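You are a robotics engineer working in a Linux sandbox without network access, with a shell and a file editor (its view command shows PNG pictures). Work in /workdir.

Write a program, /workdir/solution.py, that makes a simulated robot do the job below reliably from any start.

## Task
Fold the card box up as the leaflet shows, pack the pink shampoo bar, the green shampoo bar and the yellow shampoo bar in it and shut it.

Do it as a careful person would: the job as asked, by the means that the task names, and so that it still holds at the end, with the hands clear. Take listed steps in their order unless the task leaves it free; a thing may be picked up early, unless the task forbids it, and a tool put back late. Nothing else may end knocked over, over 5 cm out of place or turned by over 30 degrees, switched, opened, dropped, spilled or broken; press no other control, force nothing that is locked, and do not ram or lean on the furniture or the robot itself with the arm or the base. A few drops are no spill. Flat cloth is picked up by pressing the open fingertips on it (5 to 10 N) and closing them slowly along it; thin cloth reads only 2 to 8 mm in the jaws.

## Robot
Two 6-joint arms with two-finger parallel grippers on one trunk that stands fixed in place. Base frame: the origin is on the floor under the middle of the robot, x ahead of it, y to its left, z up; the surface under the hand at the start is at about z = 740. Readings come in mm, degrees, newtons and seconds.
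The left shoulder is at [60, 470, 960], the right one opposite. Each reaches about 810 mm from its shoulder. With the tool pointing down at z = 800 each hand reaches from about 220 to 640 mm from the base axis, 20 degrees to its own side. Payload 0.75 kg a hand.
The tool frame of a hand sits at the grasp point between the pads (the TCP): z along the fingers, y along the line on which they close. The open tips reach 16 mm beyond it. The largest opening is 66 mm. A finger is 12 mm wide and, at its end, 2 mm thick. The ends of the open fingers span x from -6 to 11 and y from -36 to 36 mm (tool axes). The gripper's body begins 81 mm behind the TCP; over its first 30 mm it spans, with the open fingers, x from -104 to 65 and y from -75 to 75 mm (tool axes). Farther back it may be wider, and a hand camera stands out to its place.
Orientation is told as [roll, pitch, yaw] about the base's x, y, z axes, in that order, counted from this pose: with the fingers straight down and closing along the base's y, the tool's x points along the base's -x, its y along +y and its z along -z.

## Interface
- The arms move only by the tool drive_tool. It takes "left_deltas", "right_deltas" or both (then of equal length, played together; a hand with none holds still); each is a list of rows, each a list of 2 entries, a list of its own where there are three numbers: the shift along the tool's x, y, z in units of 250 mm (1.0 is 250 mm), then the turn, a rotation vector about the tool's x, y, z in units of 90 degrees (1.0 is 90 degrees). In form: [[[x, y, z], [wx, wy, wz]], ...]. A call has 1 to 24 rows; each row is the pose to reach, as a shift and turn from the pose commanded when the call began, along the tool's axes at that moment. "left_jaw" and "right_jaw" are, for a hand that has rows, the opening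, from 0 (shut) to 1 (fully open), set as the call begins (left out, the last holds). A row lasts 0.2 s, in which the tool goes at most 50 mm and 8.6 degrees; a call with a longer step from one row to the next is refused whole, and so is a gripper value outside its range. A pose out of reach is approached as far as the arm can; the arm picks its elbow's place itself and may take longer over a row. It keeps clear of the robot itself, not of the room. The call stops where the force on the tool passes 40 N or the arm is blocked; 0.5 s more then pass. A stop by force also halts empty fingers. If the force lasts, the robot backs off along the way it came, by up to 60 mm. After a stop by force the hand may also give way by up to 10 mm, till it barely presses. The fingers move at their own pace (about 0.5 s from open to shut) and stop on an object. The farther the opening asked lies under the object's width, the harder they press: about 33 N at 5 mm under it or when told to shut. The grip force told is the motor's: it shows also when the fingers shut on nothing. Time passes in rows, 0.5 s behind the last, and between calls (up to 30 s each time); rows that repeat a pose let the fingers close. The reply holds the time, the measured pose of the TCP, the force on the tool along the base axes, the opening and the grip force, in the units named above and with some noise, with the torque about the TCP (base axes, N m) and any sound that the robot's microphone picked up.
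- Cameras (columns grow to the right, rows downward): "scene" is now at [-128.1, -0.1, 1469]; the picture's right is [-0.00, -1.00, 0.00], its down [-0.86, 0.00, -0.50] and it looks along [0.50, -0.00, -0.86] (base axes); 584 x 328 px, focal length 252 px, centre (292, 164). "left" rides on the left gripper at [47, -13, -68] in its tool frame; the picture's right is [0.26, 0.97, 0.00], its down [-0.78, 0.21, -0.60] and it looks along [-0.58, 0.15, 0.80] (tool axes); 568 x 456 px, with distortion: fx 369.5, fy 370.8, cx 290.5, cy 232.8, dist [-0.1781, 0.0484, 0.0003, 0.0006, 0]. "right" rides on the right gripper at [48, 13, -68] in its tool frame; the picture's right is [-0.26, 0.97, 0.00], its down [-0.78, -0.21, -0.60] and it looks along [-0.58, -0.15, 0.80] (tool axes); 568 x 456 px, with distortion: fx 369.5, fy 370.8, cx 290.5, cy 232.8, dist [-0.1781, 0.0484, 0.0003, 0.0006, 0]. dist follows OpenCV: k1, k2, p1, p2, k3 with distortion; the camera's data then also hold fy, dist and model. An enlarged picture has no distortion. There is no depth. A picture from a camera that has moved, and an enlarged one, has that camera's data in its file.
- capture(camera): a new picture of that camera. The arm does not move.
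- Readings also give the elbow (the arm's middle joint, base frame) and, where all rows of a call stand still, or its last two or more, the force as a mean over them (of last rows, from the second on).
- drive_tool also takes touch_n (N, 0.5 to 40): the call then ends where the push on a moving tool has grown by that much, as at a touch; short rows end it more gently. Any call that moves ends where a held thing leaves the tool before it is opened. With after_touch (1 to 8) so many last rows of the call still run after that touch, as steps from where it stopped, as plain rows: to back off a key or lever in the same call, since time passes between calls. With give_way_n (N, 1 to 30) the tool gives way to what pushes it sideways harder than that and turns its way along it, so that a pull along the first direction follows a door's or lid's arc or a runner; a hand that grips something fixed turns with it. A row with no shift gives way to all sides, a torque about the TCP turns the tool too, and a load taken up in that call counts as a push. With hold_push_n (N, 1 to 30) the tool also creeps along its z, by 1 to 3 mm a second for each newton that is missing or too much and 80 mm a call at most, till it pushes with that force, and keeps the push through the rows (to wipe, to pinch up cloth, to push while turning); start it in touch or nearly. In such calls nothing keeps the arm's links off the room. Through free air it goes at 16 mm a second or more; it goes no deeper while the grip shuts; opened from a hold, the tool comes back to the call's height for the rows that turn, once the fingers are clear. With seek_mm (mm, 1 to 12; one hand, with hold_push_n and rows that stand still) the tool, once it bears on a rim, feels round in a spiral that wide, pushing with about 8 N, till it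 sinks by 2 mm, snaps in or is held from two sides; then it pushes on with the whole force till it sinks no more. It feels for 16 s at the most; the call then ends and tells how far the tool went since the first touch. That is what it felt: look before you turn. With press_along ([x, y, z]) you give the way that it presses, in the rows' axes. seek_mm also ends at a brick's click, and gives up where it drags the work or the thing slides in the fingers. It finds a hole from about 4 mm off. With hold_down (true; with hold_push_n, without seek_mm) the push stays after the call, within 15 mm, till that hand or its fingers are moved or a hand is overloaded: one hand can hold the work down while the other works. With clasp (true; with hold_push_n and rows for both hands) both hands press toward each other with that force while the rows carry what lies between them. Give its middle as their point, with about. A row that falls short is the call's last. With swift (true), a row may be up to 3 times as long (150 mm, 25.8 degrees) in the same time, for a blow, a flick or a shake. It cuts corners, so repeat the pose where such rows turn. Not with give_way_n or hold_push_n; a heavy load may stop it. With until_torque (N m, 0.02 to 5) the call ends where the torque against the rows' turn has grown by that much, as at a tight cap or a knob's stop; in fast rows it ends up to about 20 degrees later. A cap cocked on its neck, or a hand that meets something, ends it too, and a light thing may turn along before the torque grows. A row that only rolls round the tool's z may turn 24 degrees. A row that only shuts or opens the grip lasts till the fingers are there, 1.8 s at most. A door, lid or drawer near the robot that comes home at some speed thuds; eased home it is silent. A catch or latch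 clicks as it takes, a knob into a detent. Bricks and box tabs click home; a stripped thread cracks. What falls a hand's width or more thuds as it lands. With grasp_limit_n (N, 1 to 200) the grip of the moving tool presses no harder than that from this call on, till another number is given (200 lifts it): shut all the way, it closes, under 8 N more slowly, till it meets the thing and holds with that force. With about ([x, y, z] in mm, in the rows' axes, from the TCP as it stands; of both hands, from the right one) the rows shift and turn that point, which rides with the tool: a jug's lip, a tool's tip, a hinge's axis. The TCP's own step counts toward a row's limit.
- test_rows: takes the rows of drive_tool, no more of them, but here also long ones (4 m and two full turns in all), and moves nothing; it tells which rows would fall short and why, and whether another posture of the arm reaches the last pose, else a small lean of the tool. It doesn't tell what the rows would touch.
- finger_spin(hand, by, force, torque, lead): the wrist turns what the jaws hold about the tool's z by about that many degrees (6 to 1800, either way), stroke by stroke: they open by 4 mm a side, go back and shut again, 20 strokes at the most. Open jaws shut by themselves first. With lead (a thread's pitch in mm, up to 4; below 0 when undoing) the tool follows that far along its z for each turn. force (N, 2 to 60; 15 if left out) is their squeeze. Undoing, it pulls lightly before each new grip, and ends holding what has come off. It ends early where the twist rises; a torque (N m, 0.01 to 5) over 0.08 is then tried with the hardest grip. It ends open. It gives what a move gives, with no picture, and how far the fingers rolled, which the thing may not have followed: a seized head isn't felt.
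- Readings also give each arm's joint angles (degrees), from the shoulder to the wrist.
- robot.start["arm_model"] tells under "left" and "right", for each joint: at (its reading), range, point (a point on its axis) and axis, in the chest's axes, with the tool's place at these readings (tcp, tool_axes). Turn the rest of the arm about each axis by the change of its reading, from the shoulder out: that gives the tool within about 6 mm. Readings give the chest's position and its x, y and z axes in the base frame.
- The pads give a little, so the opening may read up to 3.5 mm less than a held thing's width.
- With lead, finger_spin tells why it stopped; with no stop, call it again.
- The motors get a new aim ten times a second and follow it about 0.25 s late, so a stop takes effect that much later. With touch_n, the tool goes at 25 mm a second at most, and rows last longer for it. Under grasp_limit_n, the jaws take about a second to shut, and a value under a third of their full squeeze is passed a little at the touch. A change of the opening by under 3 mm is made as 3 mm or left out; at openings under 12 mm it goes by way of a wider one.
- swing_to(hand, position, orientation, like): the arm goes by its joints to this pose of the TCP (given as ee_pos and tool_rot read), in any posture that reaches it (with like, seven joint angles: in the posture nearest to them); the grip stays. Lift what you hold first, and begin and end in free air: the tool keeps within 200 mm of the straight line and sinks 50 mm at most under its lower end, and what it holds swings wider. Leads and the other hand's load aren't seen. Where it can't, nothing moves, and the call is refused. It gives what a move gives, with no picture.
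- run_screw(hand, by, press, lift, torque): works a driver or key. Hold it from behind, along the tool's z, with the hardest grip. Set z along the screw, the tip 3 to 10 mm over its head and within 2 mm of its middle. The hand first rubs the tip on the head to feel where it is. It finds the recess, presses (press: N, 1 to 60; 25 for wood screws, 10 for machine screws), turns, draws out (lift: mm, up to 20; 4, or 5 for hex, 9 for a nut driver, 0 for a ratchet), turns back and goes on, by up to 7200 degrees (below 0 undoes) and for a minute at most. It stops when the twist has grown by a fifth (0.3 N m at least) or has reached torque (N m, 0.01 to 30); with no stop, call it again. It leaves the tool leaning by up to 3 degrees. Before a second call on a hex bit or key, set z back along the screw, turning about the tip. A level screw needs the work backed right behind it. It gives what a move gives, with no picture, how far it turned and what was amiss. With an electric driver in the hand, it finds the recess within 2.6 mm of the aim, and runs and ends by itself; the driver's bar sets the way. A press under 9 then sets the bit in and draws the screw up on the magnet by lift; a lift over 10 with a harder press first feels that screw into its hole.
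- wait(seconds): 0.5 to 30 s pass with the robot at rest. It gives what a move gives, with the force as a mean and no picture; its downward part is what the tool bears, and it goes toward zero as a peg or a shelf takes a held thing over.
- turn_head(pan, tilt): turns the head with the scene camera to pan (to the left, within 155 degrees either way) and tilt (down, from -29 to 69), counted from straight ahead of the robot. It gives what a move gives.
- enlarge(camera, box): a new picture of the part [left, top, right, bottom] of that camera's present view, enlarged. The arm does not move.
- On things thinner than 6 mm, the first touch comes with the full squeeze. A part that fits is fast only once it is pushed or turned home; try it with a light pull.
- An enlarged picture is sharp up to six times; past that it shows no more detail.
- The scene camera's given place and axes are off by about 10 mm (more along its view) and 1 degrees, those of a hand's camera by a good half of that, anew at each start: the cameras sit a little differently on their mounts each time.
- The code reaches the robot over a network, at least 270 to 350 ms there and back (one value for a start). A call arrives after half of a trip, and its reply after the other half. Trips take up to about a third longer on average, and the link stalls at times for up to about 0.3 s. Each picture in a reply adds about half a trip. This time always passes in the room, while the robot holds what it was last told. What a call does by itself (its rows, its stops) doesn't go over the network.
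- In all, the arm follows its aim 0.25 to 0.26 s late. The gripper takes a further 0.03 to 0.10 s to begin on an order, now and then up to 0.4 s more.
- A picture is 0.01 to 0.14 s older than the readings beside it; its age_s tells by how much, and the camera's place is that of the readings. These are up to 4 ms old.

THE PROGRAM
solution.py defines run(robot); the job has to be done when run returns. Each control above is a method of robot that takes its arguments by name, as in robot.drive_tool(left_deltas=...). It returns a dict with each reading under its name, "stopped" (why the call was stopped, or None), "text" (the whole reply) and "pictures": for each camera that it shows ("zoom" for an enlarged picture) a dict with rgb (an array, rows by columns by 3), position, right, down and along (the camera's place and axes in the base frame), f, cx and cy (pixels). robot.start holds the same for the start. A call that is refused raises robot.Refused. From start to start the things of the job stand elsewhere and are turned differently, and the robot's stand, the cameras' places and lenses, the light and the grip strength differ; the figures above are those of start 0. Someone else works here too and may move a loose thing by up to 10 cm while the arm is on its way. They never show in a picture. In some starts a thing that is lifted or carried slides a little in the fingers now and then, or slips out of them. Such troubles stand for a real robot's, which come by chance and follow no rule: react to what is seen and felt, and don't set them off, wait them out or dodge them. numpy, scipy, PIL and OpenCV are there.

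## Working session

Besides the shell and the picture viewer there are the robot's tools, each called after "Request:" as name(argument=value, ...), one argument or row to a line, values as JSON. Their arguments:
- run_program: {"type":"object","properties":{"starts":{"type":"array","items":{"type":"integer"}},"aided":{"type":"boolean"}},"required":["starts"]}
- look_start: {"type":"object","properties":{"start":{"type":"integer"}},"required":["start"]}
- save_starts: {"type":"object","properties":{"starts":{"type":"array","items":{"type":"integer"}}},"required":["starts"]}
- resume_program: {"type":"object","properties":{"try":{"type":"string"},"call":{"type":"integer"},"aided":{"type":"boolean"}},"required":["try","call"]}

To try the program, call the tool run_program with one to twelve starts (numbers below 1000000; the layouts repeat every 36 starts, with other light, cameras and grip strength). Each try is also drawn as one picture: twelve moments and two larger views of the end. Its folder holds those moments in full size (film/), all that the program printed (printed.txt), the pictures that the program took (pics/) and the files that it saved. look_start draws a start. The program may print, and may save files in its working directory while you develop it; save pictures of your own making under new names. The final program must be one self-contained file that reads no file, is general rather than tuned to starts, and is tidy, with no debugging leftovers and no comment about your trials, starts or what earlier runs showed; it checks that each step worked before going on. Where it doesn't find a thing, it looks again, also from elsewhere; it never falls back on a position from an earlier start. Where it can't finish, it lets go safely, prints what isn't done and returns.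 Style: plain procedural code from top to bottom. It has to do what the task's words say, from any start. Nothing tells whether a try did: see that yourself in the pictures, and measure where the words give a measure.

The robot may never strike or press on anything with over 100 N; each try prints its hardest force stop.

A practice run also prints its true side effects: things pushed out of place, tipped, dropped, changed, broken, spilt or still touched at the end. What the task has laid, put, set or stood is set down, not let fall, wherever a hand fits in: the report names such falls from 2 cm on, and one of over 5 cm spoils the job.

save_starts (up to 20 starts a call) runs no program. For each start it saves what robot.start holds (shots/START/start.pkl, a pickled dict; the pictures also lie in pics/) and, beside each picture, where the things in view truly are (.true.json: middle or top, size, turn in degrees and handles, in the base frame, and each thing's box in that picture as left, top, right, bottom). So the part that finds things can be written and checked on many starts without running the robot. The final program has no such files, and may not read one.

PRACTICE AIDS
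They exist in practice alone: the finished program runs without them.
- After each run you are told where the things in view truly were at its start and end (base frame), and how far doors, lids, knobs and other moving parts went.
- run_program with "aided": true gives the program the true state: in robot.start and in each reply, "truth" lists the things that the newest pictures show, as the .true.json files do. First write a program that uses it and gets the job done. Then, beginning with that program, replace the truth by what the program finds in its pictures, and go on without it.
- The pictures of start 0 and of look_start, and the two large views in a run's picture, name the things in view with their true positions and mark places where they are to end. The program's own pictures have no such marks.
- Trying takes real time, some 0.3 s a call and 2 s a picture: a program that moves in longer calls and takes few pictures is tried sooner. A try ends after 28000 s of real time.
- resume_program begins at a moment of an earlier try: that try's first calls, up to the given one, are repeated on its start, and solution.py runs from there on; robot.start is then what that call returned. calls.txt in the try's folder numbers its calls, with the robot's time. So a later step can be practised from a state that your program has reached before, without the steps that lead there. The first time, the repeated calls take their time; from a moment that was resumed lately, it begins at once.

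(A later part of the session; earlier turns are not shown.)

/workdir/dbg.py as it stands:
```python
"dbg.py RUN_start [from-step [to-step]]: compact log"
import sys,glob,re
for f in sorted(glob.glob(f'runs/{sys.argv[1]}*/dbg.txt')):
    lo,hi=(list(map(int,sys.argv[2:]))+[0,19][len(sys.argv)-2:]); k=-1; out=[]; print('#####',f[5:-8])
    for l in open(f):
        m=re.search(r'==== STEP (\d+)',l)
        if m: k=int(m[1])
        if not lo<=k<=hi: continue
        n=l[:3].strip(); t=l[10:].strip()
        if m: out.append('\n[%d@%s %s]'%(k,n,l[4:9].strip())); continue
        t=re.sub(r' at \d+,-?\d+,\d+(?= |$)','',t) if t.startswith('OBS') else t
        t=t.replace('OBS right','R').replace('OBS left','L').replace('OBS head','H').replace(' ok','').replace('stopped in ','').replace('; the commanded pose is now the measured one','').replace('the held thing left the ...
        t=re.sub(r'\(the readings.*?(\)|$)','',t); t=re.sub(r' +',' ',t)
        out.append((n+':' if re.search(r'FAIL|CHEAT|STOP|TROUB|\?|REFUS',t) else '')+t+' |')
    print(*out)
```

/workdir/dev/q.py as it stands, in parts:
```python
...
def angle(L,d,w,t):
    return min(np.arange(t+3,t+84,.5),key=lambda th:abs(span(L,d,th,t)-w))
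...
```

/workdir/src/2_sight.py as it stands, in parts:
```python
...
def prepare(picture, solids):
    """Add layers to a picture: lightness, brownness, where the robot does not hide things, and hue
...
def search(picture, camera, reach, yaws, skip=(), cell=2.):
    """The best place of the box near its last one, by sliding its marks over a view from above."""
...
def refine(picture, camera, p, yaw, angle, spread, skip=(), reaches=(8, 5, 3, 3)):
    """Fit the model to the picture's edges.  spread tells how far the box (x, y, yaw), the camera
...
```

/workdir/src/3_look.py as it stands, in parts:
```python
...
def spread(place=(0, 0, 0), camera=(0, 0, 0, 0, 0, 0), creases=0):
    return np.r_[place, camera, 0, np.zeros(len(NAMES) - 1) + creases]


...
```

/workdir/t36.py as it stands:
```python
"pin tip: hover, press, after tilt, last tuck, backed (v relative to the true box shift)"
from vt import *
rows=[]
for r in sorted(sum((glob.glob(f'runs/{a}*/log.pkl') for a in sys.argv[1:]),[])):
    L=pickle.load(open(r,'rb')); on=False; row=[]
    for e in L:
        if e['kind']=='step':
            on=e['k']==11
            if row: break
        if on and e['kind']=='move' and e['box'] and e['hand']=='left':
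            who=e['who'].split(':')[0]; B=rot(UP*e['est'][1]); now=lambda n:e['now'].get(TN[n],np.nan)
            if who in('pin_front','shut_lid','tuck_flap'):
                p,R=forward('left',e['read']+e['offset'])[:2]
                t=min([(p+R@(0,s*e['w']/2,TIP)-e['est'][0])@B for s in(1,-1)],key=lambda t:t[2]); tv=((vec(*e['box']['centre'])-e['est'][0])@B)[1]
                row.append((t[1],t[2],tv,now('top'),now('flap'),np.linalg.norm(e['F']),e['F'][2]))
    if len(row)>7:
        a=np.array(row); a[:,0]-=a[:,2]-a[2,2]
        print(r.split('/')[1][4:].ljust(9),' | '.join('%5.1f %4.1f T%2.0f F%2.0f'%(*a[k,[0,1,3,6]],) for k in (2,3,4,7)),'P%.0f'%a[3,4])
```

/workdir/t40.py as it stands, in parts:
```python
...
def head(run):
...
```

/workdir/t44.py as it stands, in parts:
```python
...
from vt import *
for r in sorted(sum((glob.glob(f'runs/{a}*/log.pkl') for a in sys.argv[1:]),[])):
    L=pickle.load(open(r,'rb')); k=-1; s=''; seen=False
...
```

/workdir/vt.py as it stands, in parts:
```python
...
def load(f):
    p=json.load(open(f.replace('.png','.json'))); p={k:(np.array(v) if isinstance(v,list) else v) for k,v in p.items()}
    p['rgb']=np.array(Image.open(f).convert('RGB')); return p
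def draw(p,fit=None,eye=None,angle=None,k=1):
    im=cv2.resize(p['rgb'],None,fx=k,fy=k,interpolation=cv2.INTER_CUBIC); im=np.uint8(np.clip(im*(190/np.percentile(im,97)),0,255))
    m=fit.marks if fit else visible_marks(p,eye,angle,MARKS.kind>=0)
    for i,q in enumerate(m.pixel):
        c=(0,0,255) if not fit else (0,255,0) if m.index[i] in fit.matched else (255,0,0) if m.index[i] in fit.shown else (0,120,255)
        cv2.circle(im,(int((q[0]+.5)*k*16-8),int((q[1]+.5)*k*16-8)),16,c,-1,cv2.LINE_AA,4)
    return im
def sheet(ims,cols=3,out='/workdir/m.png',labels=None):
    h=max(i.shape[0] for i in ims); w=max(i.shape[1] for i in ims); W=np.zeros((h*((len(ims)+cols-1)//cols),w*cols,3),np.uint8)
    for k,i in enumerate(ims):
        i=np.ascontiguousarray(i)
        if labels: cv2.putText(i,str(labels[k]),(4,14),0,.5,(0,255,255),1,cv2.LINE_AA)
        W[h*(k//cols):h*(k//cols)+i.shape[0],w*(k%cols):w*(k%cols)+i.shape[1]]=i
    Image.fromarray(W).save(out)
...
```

View /workdir/m.png

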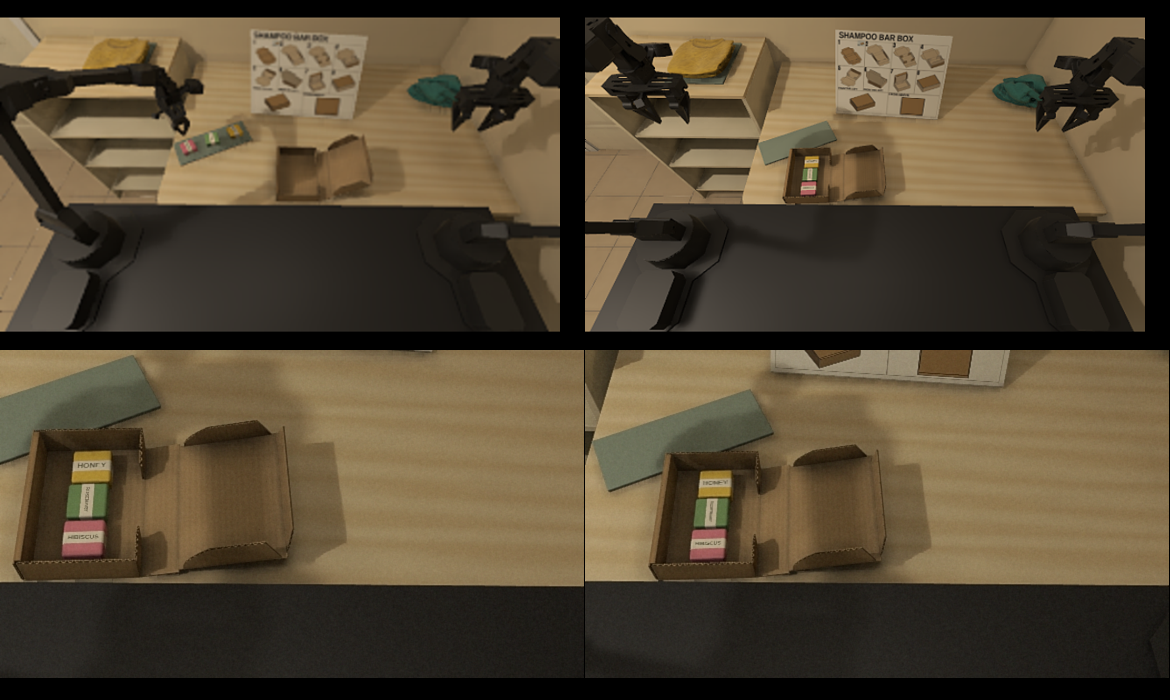

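```bash
cd /workdir; export OMP_NUM_THREADS=1 OPENBLAS_NUM_THREADS=1; cat > t45.py <<'E'
from t40 import *
run='runs/109_start226'; head(run); cam=rig.scene_pose
A={'front':89,'top':89,'inner':90,'back':38,'lid':-1,'flap':65}
for s in (1,-1): A.update({('side',s):89.5,('wing',s):94,('front ear',s):89.6,('back ear',s):90.5})
box.angle.update(A); ims=[]
for n,y in ((764,-60),(801,170),(829,170)):
    q=prepare(load(f'{run}/pics/{n}_zoom.png'),[(cam,PLATE)]); box.p=vec(331,y,TABLE); box.yaw=180
    pl=search(q,cam,70,180+np.arange(-10,11,2.)); f=refine(q,cam,*pl,box.angle,spread((8,8,3),creases=4)); print(n,f.p.round(),round(f.yaw,1),round(f.quality,2),{k:round(f.angle[k]) for k in('back','lid','flap')}); ims.append(draw(q,f))
for n in (657,766):
    print(n,load(f'{run}/pics/{n}_left.png')['position'])
sheet(ims,2)
E
python3 t45.py; python3 t36.py 102 110 093 | tail -40 | cut -c1-150
```

```text
764 [334. -66. 740.] 179.4 0.83 {'back': 36, 'lid': 2, 'flap': 65}
801 [322. 183. 740.] 182.3 0.46 {'back': 35, 'lid': 2, 'flap': 65}
829 [320. 182. 740.] 182.2 0.39 {'back': 37, 'lid': 1, 'flap': 65}
657 [178.7  89.7 960.3]
766 [178.6  90.3 961.2]
start151  -66.9 50.0 T88 F11 | -63.4 46.4 T91 F12 | -63.2 46.1 T94 F12 | -63.6 46.8 T95 F 8 P104
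start155  -68.1 49.9 T88 F12 | -66.7 48.8 T90 F16 | -66.5 48.6 T91 F17 | -558.7 276.1 T94 F-3 P100
start156  -68.2 49.2 T86 F11 | -67.7 48.3 T86 F16 | -67.2 48.3 T87 F16 | -499.6 276.4 T88 F-1 P97
start157  -68.0 51.0 T91 F12 | -66.5 50.2 T94 F16 | -66.2 50.1 T94 F16 | -130.0 207.9 T95 F-1 P99
start159  -68.6 49.1 T89 F11 | -67.9 48.2 T89 F16 | -67.6 48.3 T89 F16 | -492.6 275.4 T91 F 2 P98
start161  -69.2 49.2 T88 F12 | -68.0 48.1 T88 F14 | -67.5 48.4 T88 F15 | -488.3 275.2 T90 F 0 P97
start163  -67.1 47.9 T86 F11 | -66.2 47.2 T88 F15 | -66.2 47.1 T89 F14 | -556.1 277.1 T91 F-4 P99
start174  -68.4 50.4 T90 F13 | -68.5 49.2 T94 F17 | -68.0 49.1 T94 F20 | -69.0 49.2 T95 F 9 P100
start177  -67.9 49.7 T88 F12 | -67.0 48.6 T93 F16 | -67.8 48.6 T94 F16 | -493.8 277.2 T95 F-4 P100
start178  -67.9 49.3 T87 F10 | -66.3 47.6 T88 F16 | -66.9 47.3 T90 F16 | -486.0 276.3 T93 F-2 P100
start184  -67.9 49.4 T90 F11 | -66.5 48.2 T91 F16 | -66.4 48.2 T92 F 9 | -68.2 49.6 T92 F 4 P99
start186  -69.6 48.1 T85 F10 | -69.5 47.1 T86 F15 | -69.7 47.3 T86 F12 | -71.8 46.9 T86 F 3 P92
start188  -68.5 49.3 T86 F13 | -67.5 48.7 T87 F15 | -67.7 48.7 T87 F12 | -70.2 49.2 T87 F 6 P95
start189  -68.9 49.5 T89 F 7 | -69.2 47.7 T89 F16 | -69.2 47.8 T89 F12 | -71.6 47.8 T90 F 4 P91
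start190  -70.0 49.2 T90 F11 | -68.4 48.5 T90 F16 | -67.7 48.7 T91 F12 | -69.8 49.2 T91 F 5 P97
start194  -67.6 50.0 T88 F13 | -67.1 48.7 T94 F17 | -67.2 48.9 T94 F14 | -67.9 49.5 T94 F 6 P100
start196  -67.3 49.0 T91 F11 | -66.2 47.9 T94 F17 | -66.4 48.0 T94 F10 | -66.5 48.1 T94 F 4 P101
start198  -69.0 49.5 T89 F15 | -68.0 48.2 T94 F18 | -68.1 48.3 T94 F14 | -68.2 49.2 T94 F 5 P99
start200  -66.9 49.7 T88 F10 | -65.7 48.6 T90 F16 | -65.6 48.8 T91 F10 | -67.1 49.6 T91 F 4 P98
start201  -70.1 48.3 T89 F13 | -68.7 47.9 T92 F15 | -68.7 47.9 T92 F10 | -69.9 48.2 T92 F 5 P97
start203  -69.9 50.0 T88 F11 | -68.3 49.4 T90 F16 | -68.3 49.4 T91 F12 | -69.1 49.8 T91 F 7 P98
start204  -69.2 47.9 T85 F12 | -68.0 46.9 T85 F15 | -68.0 46.9 T85 F11 | -69.5 48.0 T86 F 4 P96
start223  -69.6 46.2 T88 F 9 | -67.6 41.6 T94 F 9 | -67.0 41.0 T95 F 4 | -65.8 43.7 T95 F 4 P107
start226  -69.0 48.9 T90 F11 | -68.3 47.9 T93 F16 | -68.2 48.1 T94 F 9 | -68.9 48.9 T94 F 6 P100
start227  -69.1 49.7 T90 F12 | -67.3 48.7 T91 F15 | -67.2 48.8 T91 F11 | -68.6 49.7 T92 F 5 P98
start228  -69.1 49.3 T87 F10 | -67.8 48.1 T87 F15 | -68.5 48.3 T88 F11 | -68.6 49.2 T88 F 6 P96
```

Request:
resume_program(
  try="109_start226",
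  call=710,
  aided=false,
)

```text
start 226: the program ran to its end; ended at 1611 s after 2 calls; force stops 0; side effects: bar box roll is still touched; bar box lid is still touched; bar box flap is still touched; picture: runs/119_start226/film.png
truly, at the start (base frame, mm): card box middle [337.0, -142.0, 741.0], turned -168.0 degrees; shampoo bar middle [442.0, 337.0, 759.0], turned -148.0 degrees; card box inside top [337.0, -143.0, 743.0], turned -168.0 degrees; shampoo bar middle [482.0, 256.0, 759.0], turned -162.0 degrees; shampoo bar middle [522.0, 175.0, 759.0], turned -151.0 degrees; drying board middle [482.0, 256.0, 744.0], turned -154.0 degrees; card box front wall middle [318.0, -49.0, 741.0], turned to -0.0 degrees (shut 90.0, open 0.0); card box wall top middle [313.0, -24.0, 741.0], turned to -0.0 degrees (shut 90.0, open 0.0); card box inner wall middle [308.0, 1.0, 741.0], turned to 0.0 degrees (shut 90.0, open 0.0); card box right front ear middle [201.0, -71.0, 741.0], turned to -0.0 degrees (shut 90.0, open 0.0); card box right side middle [220.0, -166.0, 741.0], turned to 0.0 degrees (shut 90.0, open 0.0); card box left front ear middle [434.0, -23.0, 741.0], turned to -0.0 degrees (shut 90.0, open 0.0); card box left side middle [454.0, -118.0, 741.0], turned to 0.0 degrees (shut 90.0, open 0.0); card box back wall middle [356.0, -234.0, 741.0], turned to -0.0 degrees (shut 90.0, open 0.0); card box right back ear middle [239.0, -258.0, 741.0], turned to 0.0 degrees (shut 90.0, open 0.0); card box left back ear middle [472.0, -209.0, 741.0], turned to 0.0 degrees (shut 90.0, open 0.0)
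truly, at the end (base frame, mm): card box middle [332.0, -59.0, 741.0], turned 180.0 degrees; shampoo bar middle [280.0, -55.0, 754.0], turned -90.0 degrees; card box inside top [332.0, -61.0, 743.0], turned 180.0 degrees; shampoo bar middle [336.0, -57.0, 754.0], turned -180.0 degrees; shampoo bar middle [386.0, -57.0, 754.0], turned -90.0 degrees; card box wall top middle [332.0, 9.0, 787.0], turned to 89.7 degrees (shut 90.0, open 0.0); card box lid middle [332.0, -72.0, 818.0], turned to 60.7 degrees (shut 90.0, open 0.0); card box front wall middle [332.0, 13.0, 764.0], turned to 89.3 degrees (shut 90.0, open 0.0); card box lid flap middle [332.0, 0.0, 838.0], turned to 70.4 degrees (shut 90.0, open 0.0); card box inner wall middle [332.0, 5.0, 764.0], turned to 89.4 degrees (shut 90.0, open 0.0); card box back wall middle [332.0, -131.0, 764.0], turned to 90.7 degrees (shut 90.0, open 0.0); card box right lid wing middle [241.0, -61.0, 805.0], turned to 93.6 degrees (shut 90.0, open 0.0); card box right side middle [236.0, -59.0, 764.0], turned to 90.0 degrees (shut 90.0, open 0.0); drying board middle [482.0, 256.0, 744.0], turned -154.0 degrees; box leaflet middle [720.0, -94.0, 873.0], turned -94.0 degrees
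truly, parts that move: card box front wall turns from 90 (shut) to 0 (open) degrees: -0 at the start, -0 to 89.4 on the way, 89.3 at the end; card box wall top turns from 90 (shut) to 0 (open) degrees: -0 at the start, -0 to 89.7 on the way, 89.7 at the end; card box inner wall turns from 90 (shut) to 0 (open) degrees: 0 at the start, 0 to 89.4 on the way, 89.4 at the end; card box right front ear turns from 90 (shut) to 0 (open) degrees: -0 at the start, -0 to -0 on the way, -0 at the end; card box right side turns from 90 (shut) to 0 (open) degrees: 0 at the start, 0 to 90 on the way, 90 at the end; card box left front ear turns from 90 (shut) to 0 (open) degrees: -0 at the start, -0 to -0 on the way, -0 at the end; card box left side turns from 90 (shut) to 0 (open) degrees: 0 at the start, 0 to 89.2 on the way, 89.2 at the end; card box back wall turns from 90 (shut) to 0 (open) degrees: -0 at the start, -0 to 90.7 on the way, 90.7 at the end
{'left_ee_pos': [338.1, 17.0, 803.3], 'left_tool_rot': [-46.1, -0.2, 0.0], 'left_contact_force': [-1.0, 4.0, 9.7], 'left_width': 5.4, 'right_ee_pos': [323.5, -72.4, 833.9], 'right_tool_rot': [44.9, 1.2, 0.2], 'right_contact_force': [-10.1, -16.1, 14.2], 'right_width': 0.0}
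```

```bash
cd /workdir; export OMP_NUM_THREADS=1 OPENBLAS_NUM_THREADS=1; cat > t46.py <<'E'
"unexplained jumps of the box, the board or a bar"
from vt import *
n=0
for r in sorted(sum((glob.glob(f'runs/{a}*/log.pkl') for a in sys.argv[1:]),[])):
    L=pickle.load(open(r,'rb')); k=-1; last=None; out=[]; bars=[]; n+=1
    for e in L:
        if e['kind']=='step': k=e['k']; continue
        b=e.get('box') if e['kind']=='move' else e['T'].get('card box')
        who=e.get('who',e.get('cam')).split(':')[0]
        if b:
            c=vec(*b['centre'][:2])
            if last is not None and np.linalg.norm(c-last)>12 and who not in('carry','drag'): out.append('box s%d@%d %s %s'%(k,e['n'],who,(c-last).round()))
            last=c
        for t in e.get('bars',[]):
            c=vec(*t['centre'])
            if c[2]<762 and np.hypot(*(c[:2]-(last if last is not None else 0)))>120:
                if len(bars)<3 and k==0:
                    if all(np.linalg.norm(c-q)>5 for q in bars): bars.append(c)
                elif bars and min(np.linalg.norm(c-q) for q in bars)>12:
                    out.append('bar s%d@%d %s %.0f'%(k,e['n'],who,min(np.linalg.norm(c-q) for q in bars))); bars.append(c)
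    if out: print(r[5:-8].replace('start',''),*out[:5],sep=' | ')
print(n)
E
python3 t46.py 110 102 093 089 087 086 085 084 083 | cut -c1-220
```

```text
083_22 | box s8@747 let_go [ 7. 12.]
084_1 | box s2@193 stroke [12. -2.]
084_28 | bar s10@679 take_bar 32
084_33 | box s2@203 let_go [13.  0.] | box s2@204 let_go [26. -1.]
084_8 | box s11@709 shut_lid [ -2. -15.] | box s11@710 shut_lid [  3. -31.] | box s11@725 shut_lid [-1. 97.] | box s11@732 glance [ 1. 19.] | box s11@734 look [ 34. -14.]
085_10 | box s1@110 stroke [-12.  -3.]
085_2 | box s11@794 let_go [19. 15.] | box s11@795 let_go [ 7. 63.] | box s11@797 let_go [ 8. 42.] | box s11@798 let_go [-37. 408.] | bar s11@798 let_go 932
085_28 | bar s10@745 take_bar 39 | bar s10@746 take_bar 17 | box s11@786 let_go [12.  8.] | box s11@808 let_go [14.  9.] | box s11@825 let_go [13.  9.]
085_5 | box s11@825 shut_lid [  0. -37.]
086_14 | bar s10@801 place_bar 34 | bar s10@817 place_bar 13 | box s11@914 look_from [-14.  22.]
086_16 | bar s10@666 take_bar 30 | box s11@760 let_go [ 8. 13.]
086_25 | box s9@607 unpin_front [ -1. 102.] | box s9@608 raise_back_wall [ 20. -17.] | box s9@609 raise_back_wall [-54. 482.] | box s9@623 let_go [17.  2.]
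086_27 | box s10@693 place_bar [  7. -95.] | bar s10@710 take_bar 322 | bar s10@897 pack_bar 16
086_35 | box s1@126 stroke [-11.   5.]
087_12 | box s9@666 unpin_front [-6. 13.]
087_15 | box s2@213 stroke [15. -2.] | box s9@691 unpin_front [-6. 11.]
087_19 | bar s5@378 carry 37 | bar s5@378 carry 41 | bar s5@378 carry 90
087_30 | box s9@667 unpin_front [-5. 12.] | bar s10@704 take_bar 14
089_19 | bar s0@68 shove 13 | bar s0@68 shove 101 | box s12@842 shove [   3. -125.]
089_22 | bar s10@699 take_bar 40
089_34 | box s9@687 unpin_front [ -5. 115.] | box s9@688 raise_back_wall [28. 27.] | box s9@689 raise_back_wall [-42. 477.] | box s9@712 let_go [13. -1.]
093_159 | box s2@197 let_go [33. -4.]
093_161 | box s1@126 stroke [-13.  -1.]
093_163 | bar s0@57 shove 100 | box s12@760 shove [   3. -123.]
093_174 | box s11@736 unpin_front [-8. 98.] | box s11@737 shut_lid [27. 55.] | box s11@738 shut_lid [-61. 382.] | bar s11@738 shut_lid 909 | box s11@739 shut_lid [-22.  16.]
093_177 | bar s10@935 take_bar 34
093_178 | bar s10@703 take_bar 38
102_188 | box s2@181 stroke [16. -2.]
102_196 | bar s10@687 place_bar 48 | box s11@767 tuck_flap [-5. 11.] | box s11@770 unpin_front [ 3. 85.] | box s11@771 shut_lid [25.  6.] | box s11@772 shut_lid [-56. 491.]
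102_200 | box s1@106 stroke [-10. -10.] | box s1@154 let_go [-31. -33.]
102_204 | box s1@83 stroke [-15.  -1.]
110_223 | box s9@713 raise_back_wall [ 0. 15.] | box s9@716 raise_back_wall [ 2. 16.]
110_227 | bar s10@779 take_bar 36
88
```

```bash
cd /workdir; export OMP_NUM_THREADS=1 OPENBLAS_NUM_THREADS=1; python3 mv.py 086_start27 684 712 B L box bar | cut -c1-170; python3 dbg.py 086_start27 10 10 | cut -c1-1500; cat src/6_pack.py
```

```text
684 l look_from:876    tip  -19 -499 114.5 err   0   0 -1.5 w 66.0 f  0 B 38 L -1 box -0 2 0 t0 bar-tip [  1.   3. -95.] tilt 0
686 l take_bar:1661    tip  -18 -498  87.4 err   1  -1  1.4 w 66.0 f  0 B 38 L -1 box -0 2 0 t0 bar-tip [  0.   2. -68.] tilt 0
687 l take_bar:1662    tip  -14 -497  14.4 err   5  -0 -1.6 w 66.0 f  0 B 38 L -1 box -0 2 0 t0 bar-tip [-4.  1.  5.] tilt 0
689 l take_bar:1666    tip  -12 -497  13.2 err   7  -0 -2.8 w 49.5 f 14 B 38 L -1 box -0 2 0 t0 bar-tip [-6.  1.  6.] tilt 0
690 l place_bar:1676   tip  -18 -497  49.5 err   1  -0  3.5 w 49.5 f 14 B 38 L -1 box -0 2 0 t0 bar-tip [-6.  1.  6.] tilt 1
691 l place_bar:1680   tip   59 -121  47.8 err   5  -1  1.8 w 49.2 f 14 B 38 L nan box -0 2 0 t0 bar-tip [-18.   1. -19.] tilt 36
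692 l place_bar:1681   tip   58 -120  65.3 err   5  -0  2.3 w 49.2 f 13 B 38 L nan box -0 2 0 t0 bar-tip [-18.   1. -18.] tilt 35
693 l place_bar:1684   tip   57    0  67.1 err   3   0  4.1 w 49.2 f 13 B 38 L nan box -6 97 10 t0 bar-tip [-19.   1. -19.] tilt 36
694 l place_bar:1685   tip   57    1  41.6 err   3   1  2.6 w 49.2 f 14 B 38 L nan box -7 101 10 t0 bar-tip [-20.   1. -19.] tilt 34
696 l place_bar:1691   tip   70   -1  17.0 err   2  -1  6.0 w 49.5 f 14 B 38 L nan box -8 103 11 t0 bar-tip [-28.   2.  -6.] tilt 0
697 l pack_bar:1719    tip   70   -2  10.3 err   3  -2 -0.7 w 60.3 f  0 B 38 L nan box -9 110 12 t0 bar-tip [-29.   3.   1.] tilt 0
698 l pack_bar:1720    tip   71   -3 101.4 err   0  -1  1.2 w 60.3 f  0 B 38 L nan box -9 110 12 t0 bar-tip [-29.   4. -90.] tilt 0
699 l locate_bar:1637  tip   67   11 241.1 err   0   2  0.8 w 60.3 f  0 B nan L -1 box -9 110 12 t0 bar-tip [ -25.  -10. -230.] tilt 0
700 l locate_bar:1637  tip   16 -528 276.8 err   1   1  2.8 w 66.0 f  0 B 38 L -1 box -9 110 12 t0 bar-tip [ -29.  122. -258.] tilt 0
705 l look_from:876    tip   38 -118 112.3 err   7   1  1.3 w 66.0 f  0 B 38 L nan box 1 2 -0 t0 bar-tip [ -11.    3. -101.] tilt 0
707 l take_bar:1661    tip   38 -116  79.8 err   9   1  1.8 w 66.0 f  0 B 38 L nan box 1 2 -0 t0 bar-tip [-11.   1. -69.] tilt 0
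708 l take_bar:1662    tip   36 -116  10.2 err   7   1  2.2 w 66.0 f  0 B 38 L nan box 1 2 -0 t0 bar-tip [-9.  0.  1.] tilt 0
710 l take_bar:1666    tip   35 -118   5.8 err   7  -1 -2.2 w 49.5 f 14 B 38 L nan box 1 2 -0 t0 bar-tip [-2.  1.  5.] tilt 0
711 l place_bar:1676   tip   35 -116  38.7 err   7   1  0.7 w 49.5 f 14 B 38 L nan box 1 2 -0 t0 bar-tip [-1.  2.  5.] tilt 0
712 l place_bar:1681   tip   34 -115  62.9 err   6   2 -0.1 w 49.5 f 13 B 38 L nan box 1 2 -0 t0 bar-tip [-2.  2.  5.] tilt 0
##### 086_start27

[10@678 1567s] BAR head pink at 344,440,748 e0.9 off [1. 3. 0.] 0 tilt 0 | BAR head green at 340,349,748 e0.4 off [1. 2. 0.] 0 tilt 0 | BAR head yellow at 337,260,748 e1.3 off [1. 2. 0.] -1 tilt 0 | BAR head pink at 344,440,748 e0.8 off [2. 3. 0.] 1 tilt 0 | H 0 -2 -0.2 B 29/38 L 11/-1 P 53/58 | BAR left pink at 343,438,748 e0.3 off [1. 1. 0.] -1 tilt 0 | > take_bar pink | BAR left pink at 344,438,748 e0.3 off [2. 0. 0.] -1 tilt 0 | > place_bar pink 54 0 | BAR left pink at 290,-59,776 e3.3 off [-5. 1. 24.] -2 tilt 33 | BAR head pink at 286,-57,743 e0.1 off [-4. 3. 3.] -1 tilt 0 | 702:H FAIL 9 -110 -12.2 B 29/38 L 11/-1 P 53/58 | H -1 -2 0.1 B 29/38 L 11/-1 P 53/58 | BAR left pink at 288,-58,740 e0.2 off [-2. 1. 0.] 0 tilt 0 | > take_bar pink | BAR left pink at 288,-59,740 e0.1 off [-1. 1. 0.] 0 tilt 0 | > place_bar pink 54 0 | BAR head pink at 287,-58,740 e0.7 off [1. 2. 0.] -1 tilt 0 | H -1 -2 0.0 B 29/38 L 11/-1 P 53/58 | BAR left pink at 285,-58,740 e0.1 off [-2. 2. 0.] -1 tilt 0 | > take_bar pink | BAR left pink at 285,-59,740 e0.2 off [-1. 1. 0.] -0 tilt 0 | > place_bar pink 54 0 | BAR head pink at 285,-61,740 e0.7 off [0. 2. 0.] -0 tilt 0 | H -1 -2 -0.1 B 29/38 L 11/-1 P 53/58 | BAR left pink at 283,-61,740 e0.2 off [-2. 1. 0.] 0 tilt 0 | > take_bar pink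 | BAR left pink at 283,-62,740 e0.1 off [-1. 1. 0.] 0 tilt 0 | > place_bar pink 54 0 | BAR head pink at 281,-61,740 e0.6 off [1. 2. 0.] -1 tilt 0 | H -1 -2 -0.0 B 29/38 L 11/-1 P 53/58 | BAR left pink at 279,-61,740 e0.
[10@829 1829s] BAR head pink at 277,-68,740 e0.9 off [1. 2. 0.] 0 tilt 0 | H -1 -2 0.1 B 29/38 L 11/-1 P 53/58 | BAR left pink at 276,-72,740 e1.8 off [ 0. -1. 0.] -2 tilt 0 | > take_bar pink | BAR left pink at 275,-71,740 e1.3 off [-0. -1. 0.] 2 tilt 0 | 840:TROUBLE the left hand does not reach [278. -86. 879.] ['pack_bars:1730', 'pack_bar:1720', 'rise:279', 'go:271', 'drive:1897', 'drive:245', 'plan_rows:230'] | > let_go | 
[10@847 1865s] BAR head pink at 276,-68,740 e0.8 off [0. 2. 0.] 0 tilt 0 | H -1 -2 0.1 B 29/39 L 11/-1 P 53/58 | BAR left pink at 274,-69,740 e0.1 off [-1. 2. 0.] -0 tilt 0 | > take_bar pink | BAR left pink at 274,-70,740 e0.1 off [-2. 1. 0.] -0 tilt 0 | > place_bar pink 54 0 | BAR head pink at 277,-70,740 e0.8 off [0. 2. 0.] -0 tilt 0 | H -0 -2 0.1 B 29/39 L 11/-1 P 53/58 | BAR left pink at 274,-70,740 e0.1 off [-2. 1. 0.] -0 tilt 0 | > take_bar pink | BAR left pink at 274,-71,740 e0.1 off [-2. 0. 0.] -0 tilt 0 | > place_bar pink 54 0 | BAR head pink at 276,-74,740 e0.7 off [0. 2. 0.] -0 tilt 0 | H -0 -2 0.0 B 29/39 L 11/-1 P 53/58 | BAR left pink at 274,-74,740 e0.2 off [-2. 2. 0.] -0 tilt 0 | > take_bar pink | BAR left pink at 273,-75,740 e0.2 off [-2. 1. 0.] -0 tilt 0 | > place_bar pink 54 0 | BAR head pink at 276,-71,740 e0.8 off [-0. 2. 0.] 1 tilt 0 | H -1 -1 0.3 B 29/38 L 11/-1 P 53/58 | BAR left pink at 274,-72,740 e0.2 off [-2. 2. 0.] 0 tilt 0 | > take_bar pink | BAR left pink at 274,-73,740 e0.1 off [-2. 1. 0.] 1 tilt 0 | > place_bar pink 54 0 | BAR head pink at 274,-72,740 e0.7 off [0. 2. 0.] -0 tilt 0 | H -1 -1 0.3 B 29/38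 L 11/-1 P 53/58 | BAR left pink at 272,-73,740 e0.2 off [-2. 2. 0.] -0 tilt 0 | > take_bar pink | BAR left pink at 272,-73,740 e0.1 off [-1. 1. 0.] 0 tilt 0 | > place_bar pink 54 0 | BAR head pink at 274,-76,740 e0.6 off [0. 1. 0.] 1 tilt 0 | H -1 -1 0.4 B 29/38 L 11/-1 P 53/58 | BAR left pink at 272,-77,740 e0.1 off [-1. 1. 0.] 0 tilt 0 | > tak
[10@957 2059s] BAR head pink at 274,-69,740 e0.7 off [1. 2. 0.] 1 tilt 0 | H -1 -1 0.4 B 29/38 L 11/-1 P 53/58 | BAR left pink at 271,-70,740 e0.2 off [-2. 2. 0.] 1 tilt 0 | > take_bar pink | BAR left pink at 271,-71,740 e0.1 off [-1. 1. 0.] 1 tilt 0 | > place_bar pink 54 0 | BAR head pink at 272,-73,740 e0.9 off [0. 2. 0.] 2 tilt 0 | H -1 -1 0.4 B 29/38 L 11/-1 P 53/58 | BAR left pink at 270,-73,740 e0.2 off [-2. 2. 0.] 0 tilt 0 | > take_bar pink | BAR left pink at 269,-74,740 e0.2 off [-2. 1. 0.] 0 tilt 0 | > place_bar pink 54 0 | BAR head pink at 273,-71,740 e0.8 off [2. 1. 0.] 3 tilt 0 | H -1 -1 0.3 B 29/38 L 11/-1 P 53/58 | BAR left pink at 270,-71,740 e0.2 off [-1. 1. 0.] 0 tilt 0 | > take_bar pink | BAR left pink at 270,-72,740 e0.1 off [-1. 1. 0.] 0 tilt 0 | > place_bar pink 54 0 | BAR head pink at 271,-69,740 e0.7 off [-0. 1. 0.] 2 tilt 0 | H -1 -1 0.4 B 29/38 L 11/-1 P 53/58 | BAR left pink at 270,-69,740 e0.2 off [-2. 1. 0.] 0 tilt 0 | > take_bar pink | BAR left pink at 269,-70,740 e0.1 off [-2. 0. 0.] 0 tilt 0 | > place_bar pink 54 0 | BAR head pink at 275,-71,740 e0.7 off [0. 2. 0.] 1 tilt 0 | H -1 -1 0.4 B 29/38 L 11/-1 P 53/58 | BAR left pink at 272,-71,740 e0.2 off [-2. 2. 0.] 0 tilt 0 | > take_bar pink | BAR left pink at 272,-72,740 e0.2 off [-2. 1. 0.] 1 tilt 0 | > place_bar pink 54 0 | BAR head pink at 273,-68,740 e0.8 off [1. 2. 0.] 3 tilt 0 | H -1 -1 0.3 B 29/38 L 11/-1 P 53/58 | BAR left pink at 271,-69,740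 e0.2 off [-2. 2. 0.] 0 tilt 0 | > take_bar pink


# ---------------------------------------------------------------- the shampoo bars

COLOURS = ('pink', 'green', 'yellow')
HUES = {'pink': (.4, -.3), 'green': (-.31, .17), 'yellow': (.04, .57),
        'board': (-.17, -.12), 'label': (-.06, -.15), 'table': (0, 0), 'card': (.09, .1)}
BAR = np.array([(x, y, z) for x, y in [(25, 23), (23, 25), (-23, 25), (-25, 23), (-25, -23), (-23, -25),
                                      (23, -25), (25, -23)] for z in (1, 19)], float)
BOARD = np.array(list(itertools.product(np.linspace(-55, 55, 17), np.linspace(-140, 140, 41), [0])))
SLOTS = (52, 1, -50)
HOLD = 6.
HULL = np.array(list(itertools.product(np.linspace(-104, 100, 7), np.linspace(-75, 75, 5), (-68, -111))))


def hue_mask(picture, *names):
    """Where one of these is the nearest hue.  Card in deep shade is nearly yellow, but darker and redder."""
    hue, light = picture['hue'], picture['layers'][..., 0]
    light = light - np.percentile(light, 80)
    distances = {name: np.linalg.norm(hue - usual, axis=2) for name, usual in HUES.items()}
    distances['yellow'][hue @ (-1.2, 1) + .3 * light < .2] = np.inf
    nearest = np.argmin(list(distances.values()), axis=0)
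    return np.uint8(np.isin(nearest, [list(HUES).index(name) for name in names]) & (light > -1.5))


def on_level(picture, camera, pixels, z):
    """The points at height z that these pixels show."""
    rays = rays_of(picture, pixels) @ camera[1].T
    return camera[0] + rays * (z - camera[0][2]) / np.minimum(rays[..., 2:], -.01)


def in_box_axes(p):
    return (p - box.p) @ rot(UP * box.yaw)


def in_box(p):
    return np.all(np.abs(in_box_axes(p)[:2]) < (92, 68))


def floor_under(p):
    board = np.linalg.norm(job.obstacles[:, :2] - p[:2], axis=1) < 10
    return TABLE + (CARD if in_box(p) else 8 * board.any())


def find_bar(picture, camera, colour, foot=None):
    """The foot and turn of a bar, from a block fitted to the outline of its colour; or None.
    foot is the height of a bar that does not lie on anything."""
    speck = int(max(1, 1.2 * picture['f'] / (camera[0][2] - (foot or TABLE)))) * 2 + 1
    mask = cv2.morphologyEx(hue_mask(picture, colour), cv2.MORPH_OPEN, np.ones((speck, speck)))
    pixels = np.argwhere(mask)[:, ::-1].astype(float)
    if len(pixels) < 60:
        return None
    points = on_level(picture, camera, pixels, (foot or TABLE) + 22)
    cells = np.int32((points[:, :2] + (0, 800)) / 4).clip(0, 399)
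    plan = np.zeros((400, 400), np.uint8)
    plan[cells[:, 0], cells[:, 1]] = 1
    count, groups = cv2.connectedComponents(cv2.dilate(plan, np.ones((7, 7))))
    ways = np.array([(cos(a), sin(a)) for a in range(0, 360, 10)]).T
    bars = []
    for k in range(1, count):
        own = groups[cells[:, 0], cells[:, 1]] == k
        size, middle = np.ptp(points[own, :2], axis=0), points[own].mean(0)
        if size.min() < 25 or size.max() > 115 or not 150 < middle[0] < 760:
            continue
        z, extent = foot or floor_under(middle), (pixels[own] @ ways).max(0) + .5
        scale = np.linalg.norm(middle - camera[0]) / picture['f']
        unhidden = BAR[:, 2] > (11 if in_box(middle) and not foot else 0)

        def misfit(x):
            block = project(picture, camera, (x[0], x[1], z) + BAR @ rot(UP * x[2]).T) @ ways - extent
            return scale * (block.max(0).clip(max=0) + block[unhidden].max(0).clip(min=0) / 2)

        for yaw in (0, 30, 60):
            fit = least_squares(misfit, (*middle[:2], yaw), loss='soft_l1', diff_step=1e-4)
            bars.append(SimpleNamespace(p=vec(*fit.x[:2], z), yaw=fit.x[2], error=np.abs(fit.fun).mean()))
    return min((bar for bar in bars if bar.error < 4), key=lambda bar: bar.error, default=None)


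def table_picture():
    return scene_picture(np.array([(440, -200, TABLE), (440, 330, TABLE)]), 230)


def find_board(picture, near):
    """The middle of the board's top and the direction of its length, to the left, by sliding its
    outline over a view from above."""
    grid = np.dstack(np.meshgrid(*[np.arange(-320, 321, 4)] * 2, [0])).reshape(161, 161, 3)
    points = grid + (*near[:2], TABLE + 8)
    mask = hue_mask(picture, 'board', 'label', *COLOURS) & (picture['layers'][..., 2] > 0)
    plan, fits = np.float32(sample(mask, project(picture, rig.scene_pose, points))[..., 0]), []
    for yaw in range(-90, 90, 2):
        outside = (np.abs(grid[38:-38, 38:-38] @ rot(UP * yaw))[..., :2] - (55, 140)).max(2)
        pattern = np.float32(((outside < 0) * 2 - (outside < 20)) / (outside < 0).sum())
        score = cv2.matchTemplate(plan, pattern, cv2.TM_CCORR)
        fits.append((score.max(), yaw, points[42:-42, 42:-42].reshape(-1, 3)[score.argmax()]))
    score, yaw, middle = max(fits, key=lambda fit: fit[0])
    if score < .4:
        raise Trouble('the board is not in sight')
    job.obstacles = middle + BOARD @ rot(UP * yaw).T
    return middle, rot(UP * yaw)[:, 1]


def survey():
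    """Note where the bars and their board lie.  Returns the board's place."""
    picture = table_picture()
    bars = [find_bar(picture, rig.scene_pose, colour) for colour in COLOURS]
    bars = [bar for bar in bars if bar] or [locate_bar(COLOURS[0])]
    board = find_board(picture, np.mean([bar.p for bar in bars], axis=0))
    job.obstacles = np.vstack([job.obstacles] + [bar.p + BAR[1::2] @ rot(UP * bar.yaw).T + 8 * UP for bar in bars])
    return board


def make_room():
    """Push the board aside if it lies where the box must stand to be reached by both hands."""
    for _ in range(3):
        middle, way = survey()
        lack = 28 - job.obstacles[job.obstacles[:, 0] < 450, 1].min(initial=28)
        if lack < 36:
            return
        if job.board_home is None:
            job.board_home = middle
        shove('right', middle - 155 * way - 8 * UP, (15 + lack) * way, 3)
    raise Trouble('the board is in the way')


def return_board():
    """If the board was pushed aside, move the shut box on and slide the board back."""
    if job.board_home is None:
        return
    for _ in range(4):
        middle, _ = find_board(table_picture(), job.board_home)
        by = job.board_home - middle
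        if np.linalg.norm(by) < 18:
            return
        lack = corners(box.p, box.yaw)[:, 1].max() - job.obstacles[:, 1].min() - by[1]
        if lack > -5:
            shove('left', on_box(0, -90, 24), along_box(0, lack + 32), 0)
            box.p = box.p + along_box(0, lack + 15)
            if not is_shut():
                raise Trouble('the box is not seen shut at its new place')
        drag('left', middle + 80 * unit(by), .95 * by)
        park('left')
    raise Trouble('the board is not back in its place')


def grasp_axes(toward, lean):
    """The tool's axes, leaning about the line on which it closes, with the camera on the low side."""
    return axes(toward * sin(lean) - UP * cos(lean), np.cross(UP, toward))


def lean_in_box(u):
    """How far the hand may lean in the box, with the near side and the other bars under it."""
    return 12 if u > 30 else 32


def bar_pose(u, lean, height=0):
    """The pose that holds a bar over its place."""
    allowed = min(lean, lean_in_box(u))
    height += 25 * sin(lean - allowed)
    return tips_at(on_box(u, 0, CARD + HOLD + height), grasp_axes(along_box(-1, 0), allowed))


def off_the_table(p, R):
    """How deep the hand would reach into the room beyond the board, where a low shelf stands."""
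    x, y, z = (p + HULL @ R.T).T
    end = max(310, job.obstacles[:, 1].max() + 15)
    return np.min([x - 510, y - end, TABLE + 125 - z], axis=0).max(initial=0)


def plan_grasp(bar, u):
    """The least lean at which the left hand reaches both a bar and its place, and the grasp."""
    ways = []
    for lean, k in itertools.product(range(0, 45, 4), range(4)):
        toward = rot(UP * (bar.yaw + 90 * k)) @ (1, 0, 0)
        grasp = tips_at(bar.p + HOLD * UP, grasp_axes(toward, lean))
        poses = grasp, (grasp[0] - 70 * grasp[1][:, 2], grasp[1]), bar_pose(u - 8, lean), bar_pose(u - 8, lean, 60)
        room = min(4, *(leeway('left', *goal) for goal in poses))
        merit = 20 * room - lean + 10 * toward @ unit(bar.p - SHOULDER['left']) - 5 * off_the_table(*grasp)
        if not in_box(bar.p) or toward @ along_box(-1, 0) > .7 and lean <= lean_in_box(in_box_axes(bar.p)[0]):
            ways.append((merit, lean, grasp))
    return max(ways, key=lambda way: way[0])[1:]


def locate_bar(colour):
    """Find a bar from the head, or else from the left hand."""
    for hand in HANDS:
        park(hand)
    bar = find_bar(table_picture(), rig.scene_pose, colour)
    for target in (box.p, vec(300, 120, TABLE), vec(480, 150, TABLE), vec(380, 350, TABLE)):
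        if not bar:
            R = rot(UP * heading(target - SHOULDER['left'])) @ DOWN
            bar = find_bar(*glance('left', target, R, 300), colour)
    if not bar:
        raise Trouble(f'the {colour} bar is not in sight')
    return bar


def bar_in_fingers(view, colour, foot):
    """Where a bar with its foot at this height is, seen from the left fingertips."""
    bar = find_bar(*view, colour, foot)
    return bar and (bar.p - fingertip('left')) * (1, 1, 0)


def colour_in_fingers(view, colour):
    """Which pixels of the left hand's picture show this colour close to its fingertips."""
    mask, tips = hue_mask(view[0], colour) > 0, fingertip('left')
    points = on_level(*view, np.dstack(np.indices(mask.shape)[::-1]), tips[2] + 12)
    return mask & (np.linalg.norm(points - tips, axis=2) < 42)


def holds_bar():
    return 42 < width('left') < 55


def check_hold(colour, before):
    """Look whether a bar still lies in the fingers as it did before.  Returns that view."""
    view = look_now('left')
    if not holds_bar() or colour_in_fingers(view, colour)[before].sum() < .65 * before.sum():
        raise Trouble('it has slipped')
    return view


def take_bar(colour, grasp):
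    """Grip a bar by its sides, unless it is no longer where it was."""
    p, R = grasp
    travel('left', (p - 70 * R[:, 2], R), jaw=OPEN, grasp_limit_n=15)
    go('left', grasp, step=20, hold=1)
    offset = bar_in_fingers(look_now('left'), colour, floor_under(fingertip('left')))
    if offset is None or np.linalg.norm(offset) > 9:
        return False
    grip('left', 0, 6)
    return holds_bar()


def place_bar(colour, u, lean):
    """Carry a held bar low over the table and lift it over the wall.  It goes down clear of its
    neighbour, then up to that and onto the base."""
    (p, R), tips, seen = arms['left'].aim, fingertip('left'), colour_in_fingers(look_now('left'), colour)
    held_at, clear = tips[2] - floor_under(tips), u - 9 * job.row * (colour != COLOURS[0])
    over, R_over = bar_pose(clear, lean, 60)
    go('left', (p + 32 * R[:, 2] / R[2, 2], R))
    if not in_box(p):
        before = over + along_box(0, -120)
        if holds_bar() and (p - before) @ along_box(0, -1) > 0:
            travel('left', (vec(*before[:2], p[2] + 32), R_over))
        rise('left', over[2] - pose('left')[0][2])
        check_hold(colour, seen)
        travel('left', (over, R_over))
    go('left', bar_pose(clear, lean, 30), hold=1)
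    offset = bar_in_fingers(check_hold(colour, seen), colour, fingertip('left')[2] - held_at)
    shift = 0 if offset is None else np.clip(offset @ along_box(1, 0), -14, 14)
    steps = [bar_pose(at - shift, lean, height)[0] for at, height in ((clear, 30), (clear, 7), (u, 7), (u, 0))]
    drive('left', [(step, R_over) for step in steps], push=-UP, step=10, hold=1)


def put_back(grasp):
    """Return a bar to where it was taken, high enough for one that hangs askew."""
    rise('left', TABLE + 95 - fingertip('left')[2])
    travel('left', within_reach('left', grasp[0] + 75 * UP, grasp[1]))
    go('left', grasp, step=12, hold=1)


def pack_bar(colour, u):
    """Put a bar in its place, and again until it is seen there."""
    for attempt in range(8):
        bar = locate_bar(colour)
        park('left')
        keep_in_reach()
        if in_box(bar.p):
            bar = find_bar(scene_picture(corners(box.p, box.yaw), 20), rig.scene_pose, colour)
        else:
            p, R = plan_grasp(bar, u)[1]
            bar = find_bar(*look_from('left', p - 100 * R[:, 2], R), colour)
        if not bar:
            continue
        if np.all(np.abs(in_box_axes(bar.p)[:2] - (u, 0)) < (6 + attempt / 2, 20)):
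            return
        lean, grasp = plan_grasp(bar, u)
        if leeway('left', *grasp) < 2 and not in_box(bar.p):
            drag('left', bar.p + 22 * UP, 75 * unit((job.obstacles.mean(0) - bar.p) * (1, 1, 0)))
            continue
        if take_bar(colour, grasp):
            try:
                place_bar(colour, u, lean)
            except Trouble as trouble:
                print(f'Carrying the {colour} bar: {trouble}.')
                if holds_bar():
                    put_back(grasp)
        grip('left', 60)
        rise('left', 90)
    raise Trouble(f'the {colour} bar is not in its place')


def pack_bars():
    """Pack the bars in a row.  It begins at the near side, unless the first bar can only be taken with
    more lean than there is room for at that end."""
    if not job.row:
        first, last = (plan_grasp(locate_bar(colour), SLOTS[0])[0] for colour in COLOURS[::2])
        job.row = 1 if first <= max(last, lean_in_box(SLOTS[0])) else -1
    for colour, u in zip(COLOURS, SLOTS[::job.row]):
        pack_bar(colour, u)
    for colour in COLOURS:
        if not in_box(locate_bar(colour).p):
            raise Trouble(f'the {colour} bar is not in the box')
```

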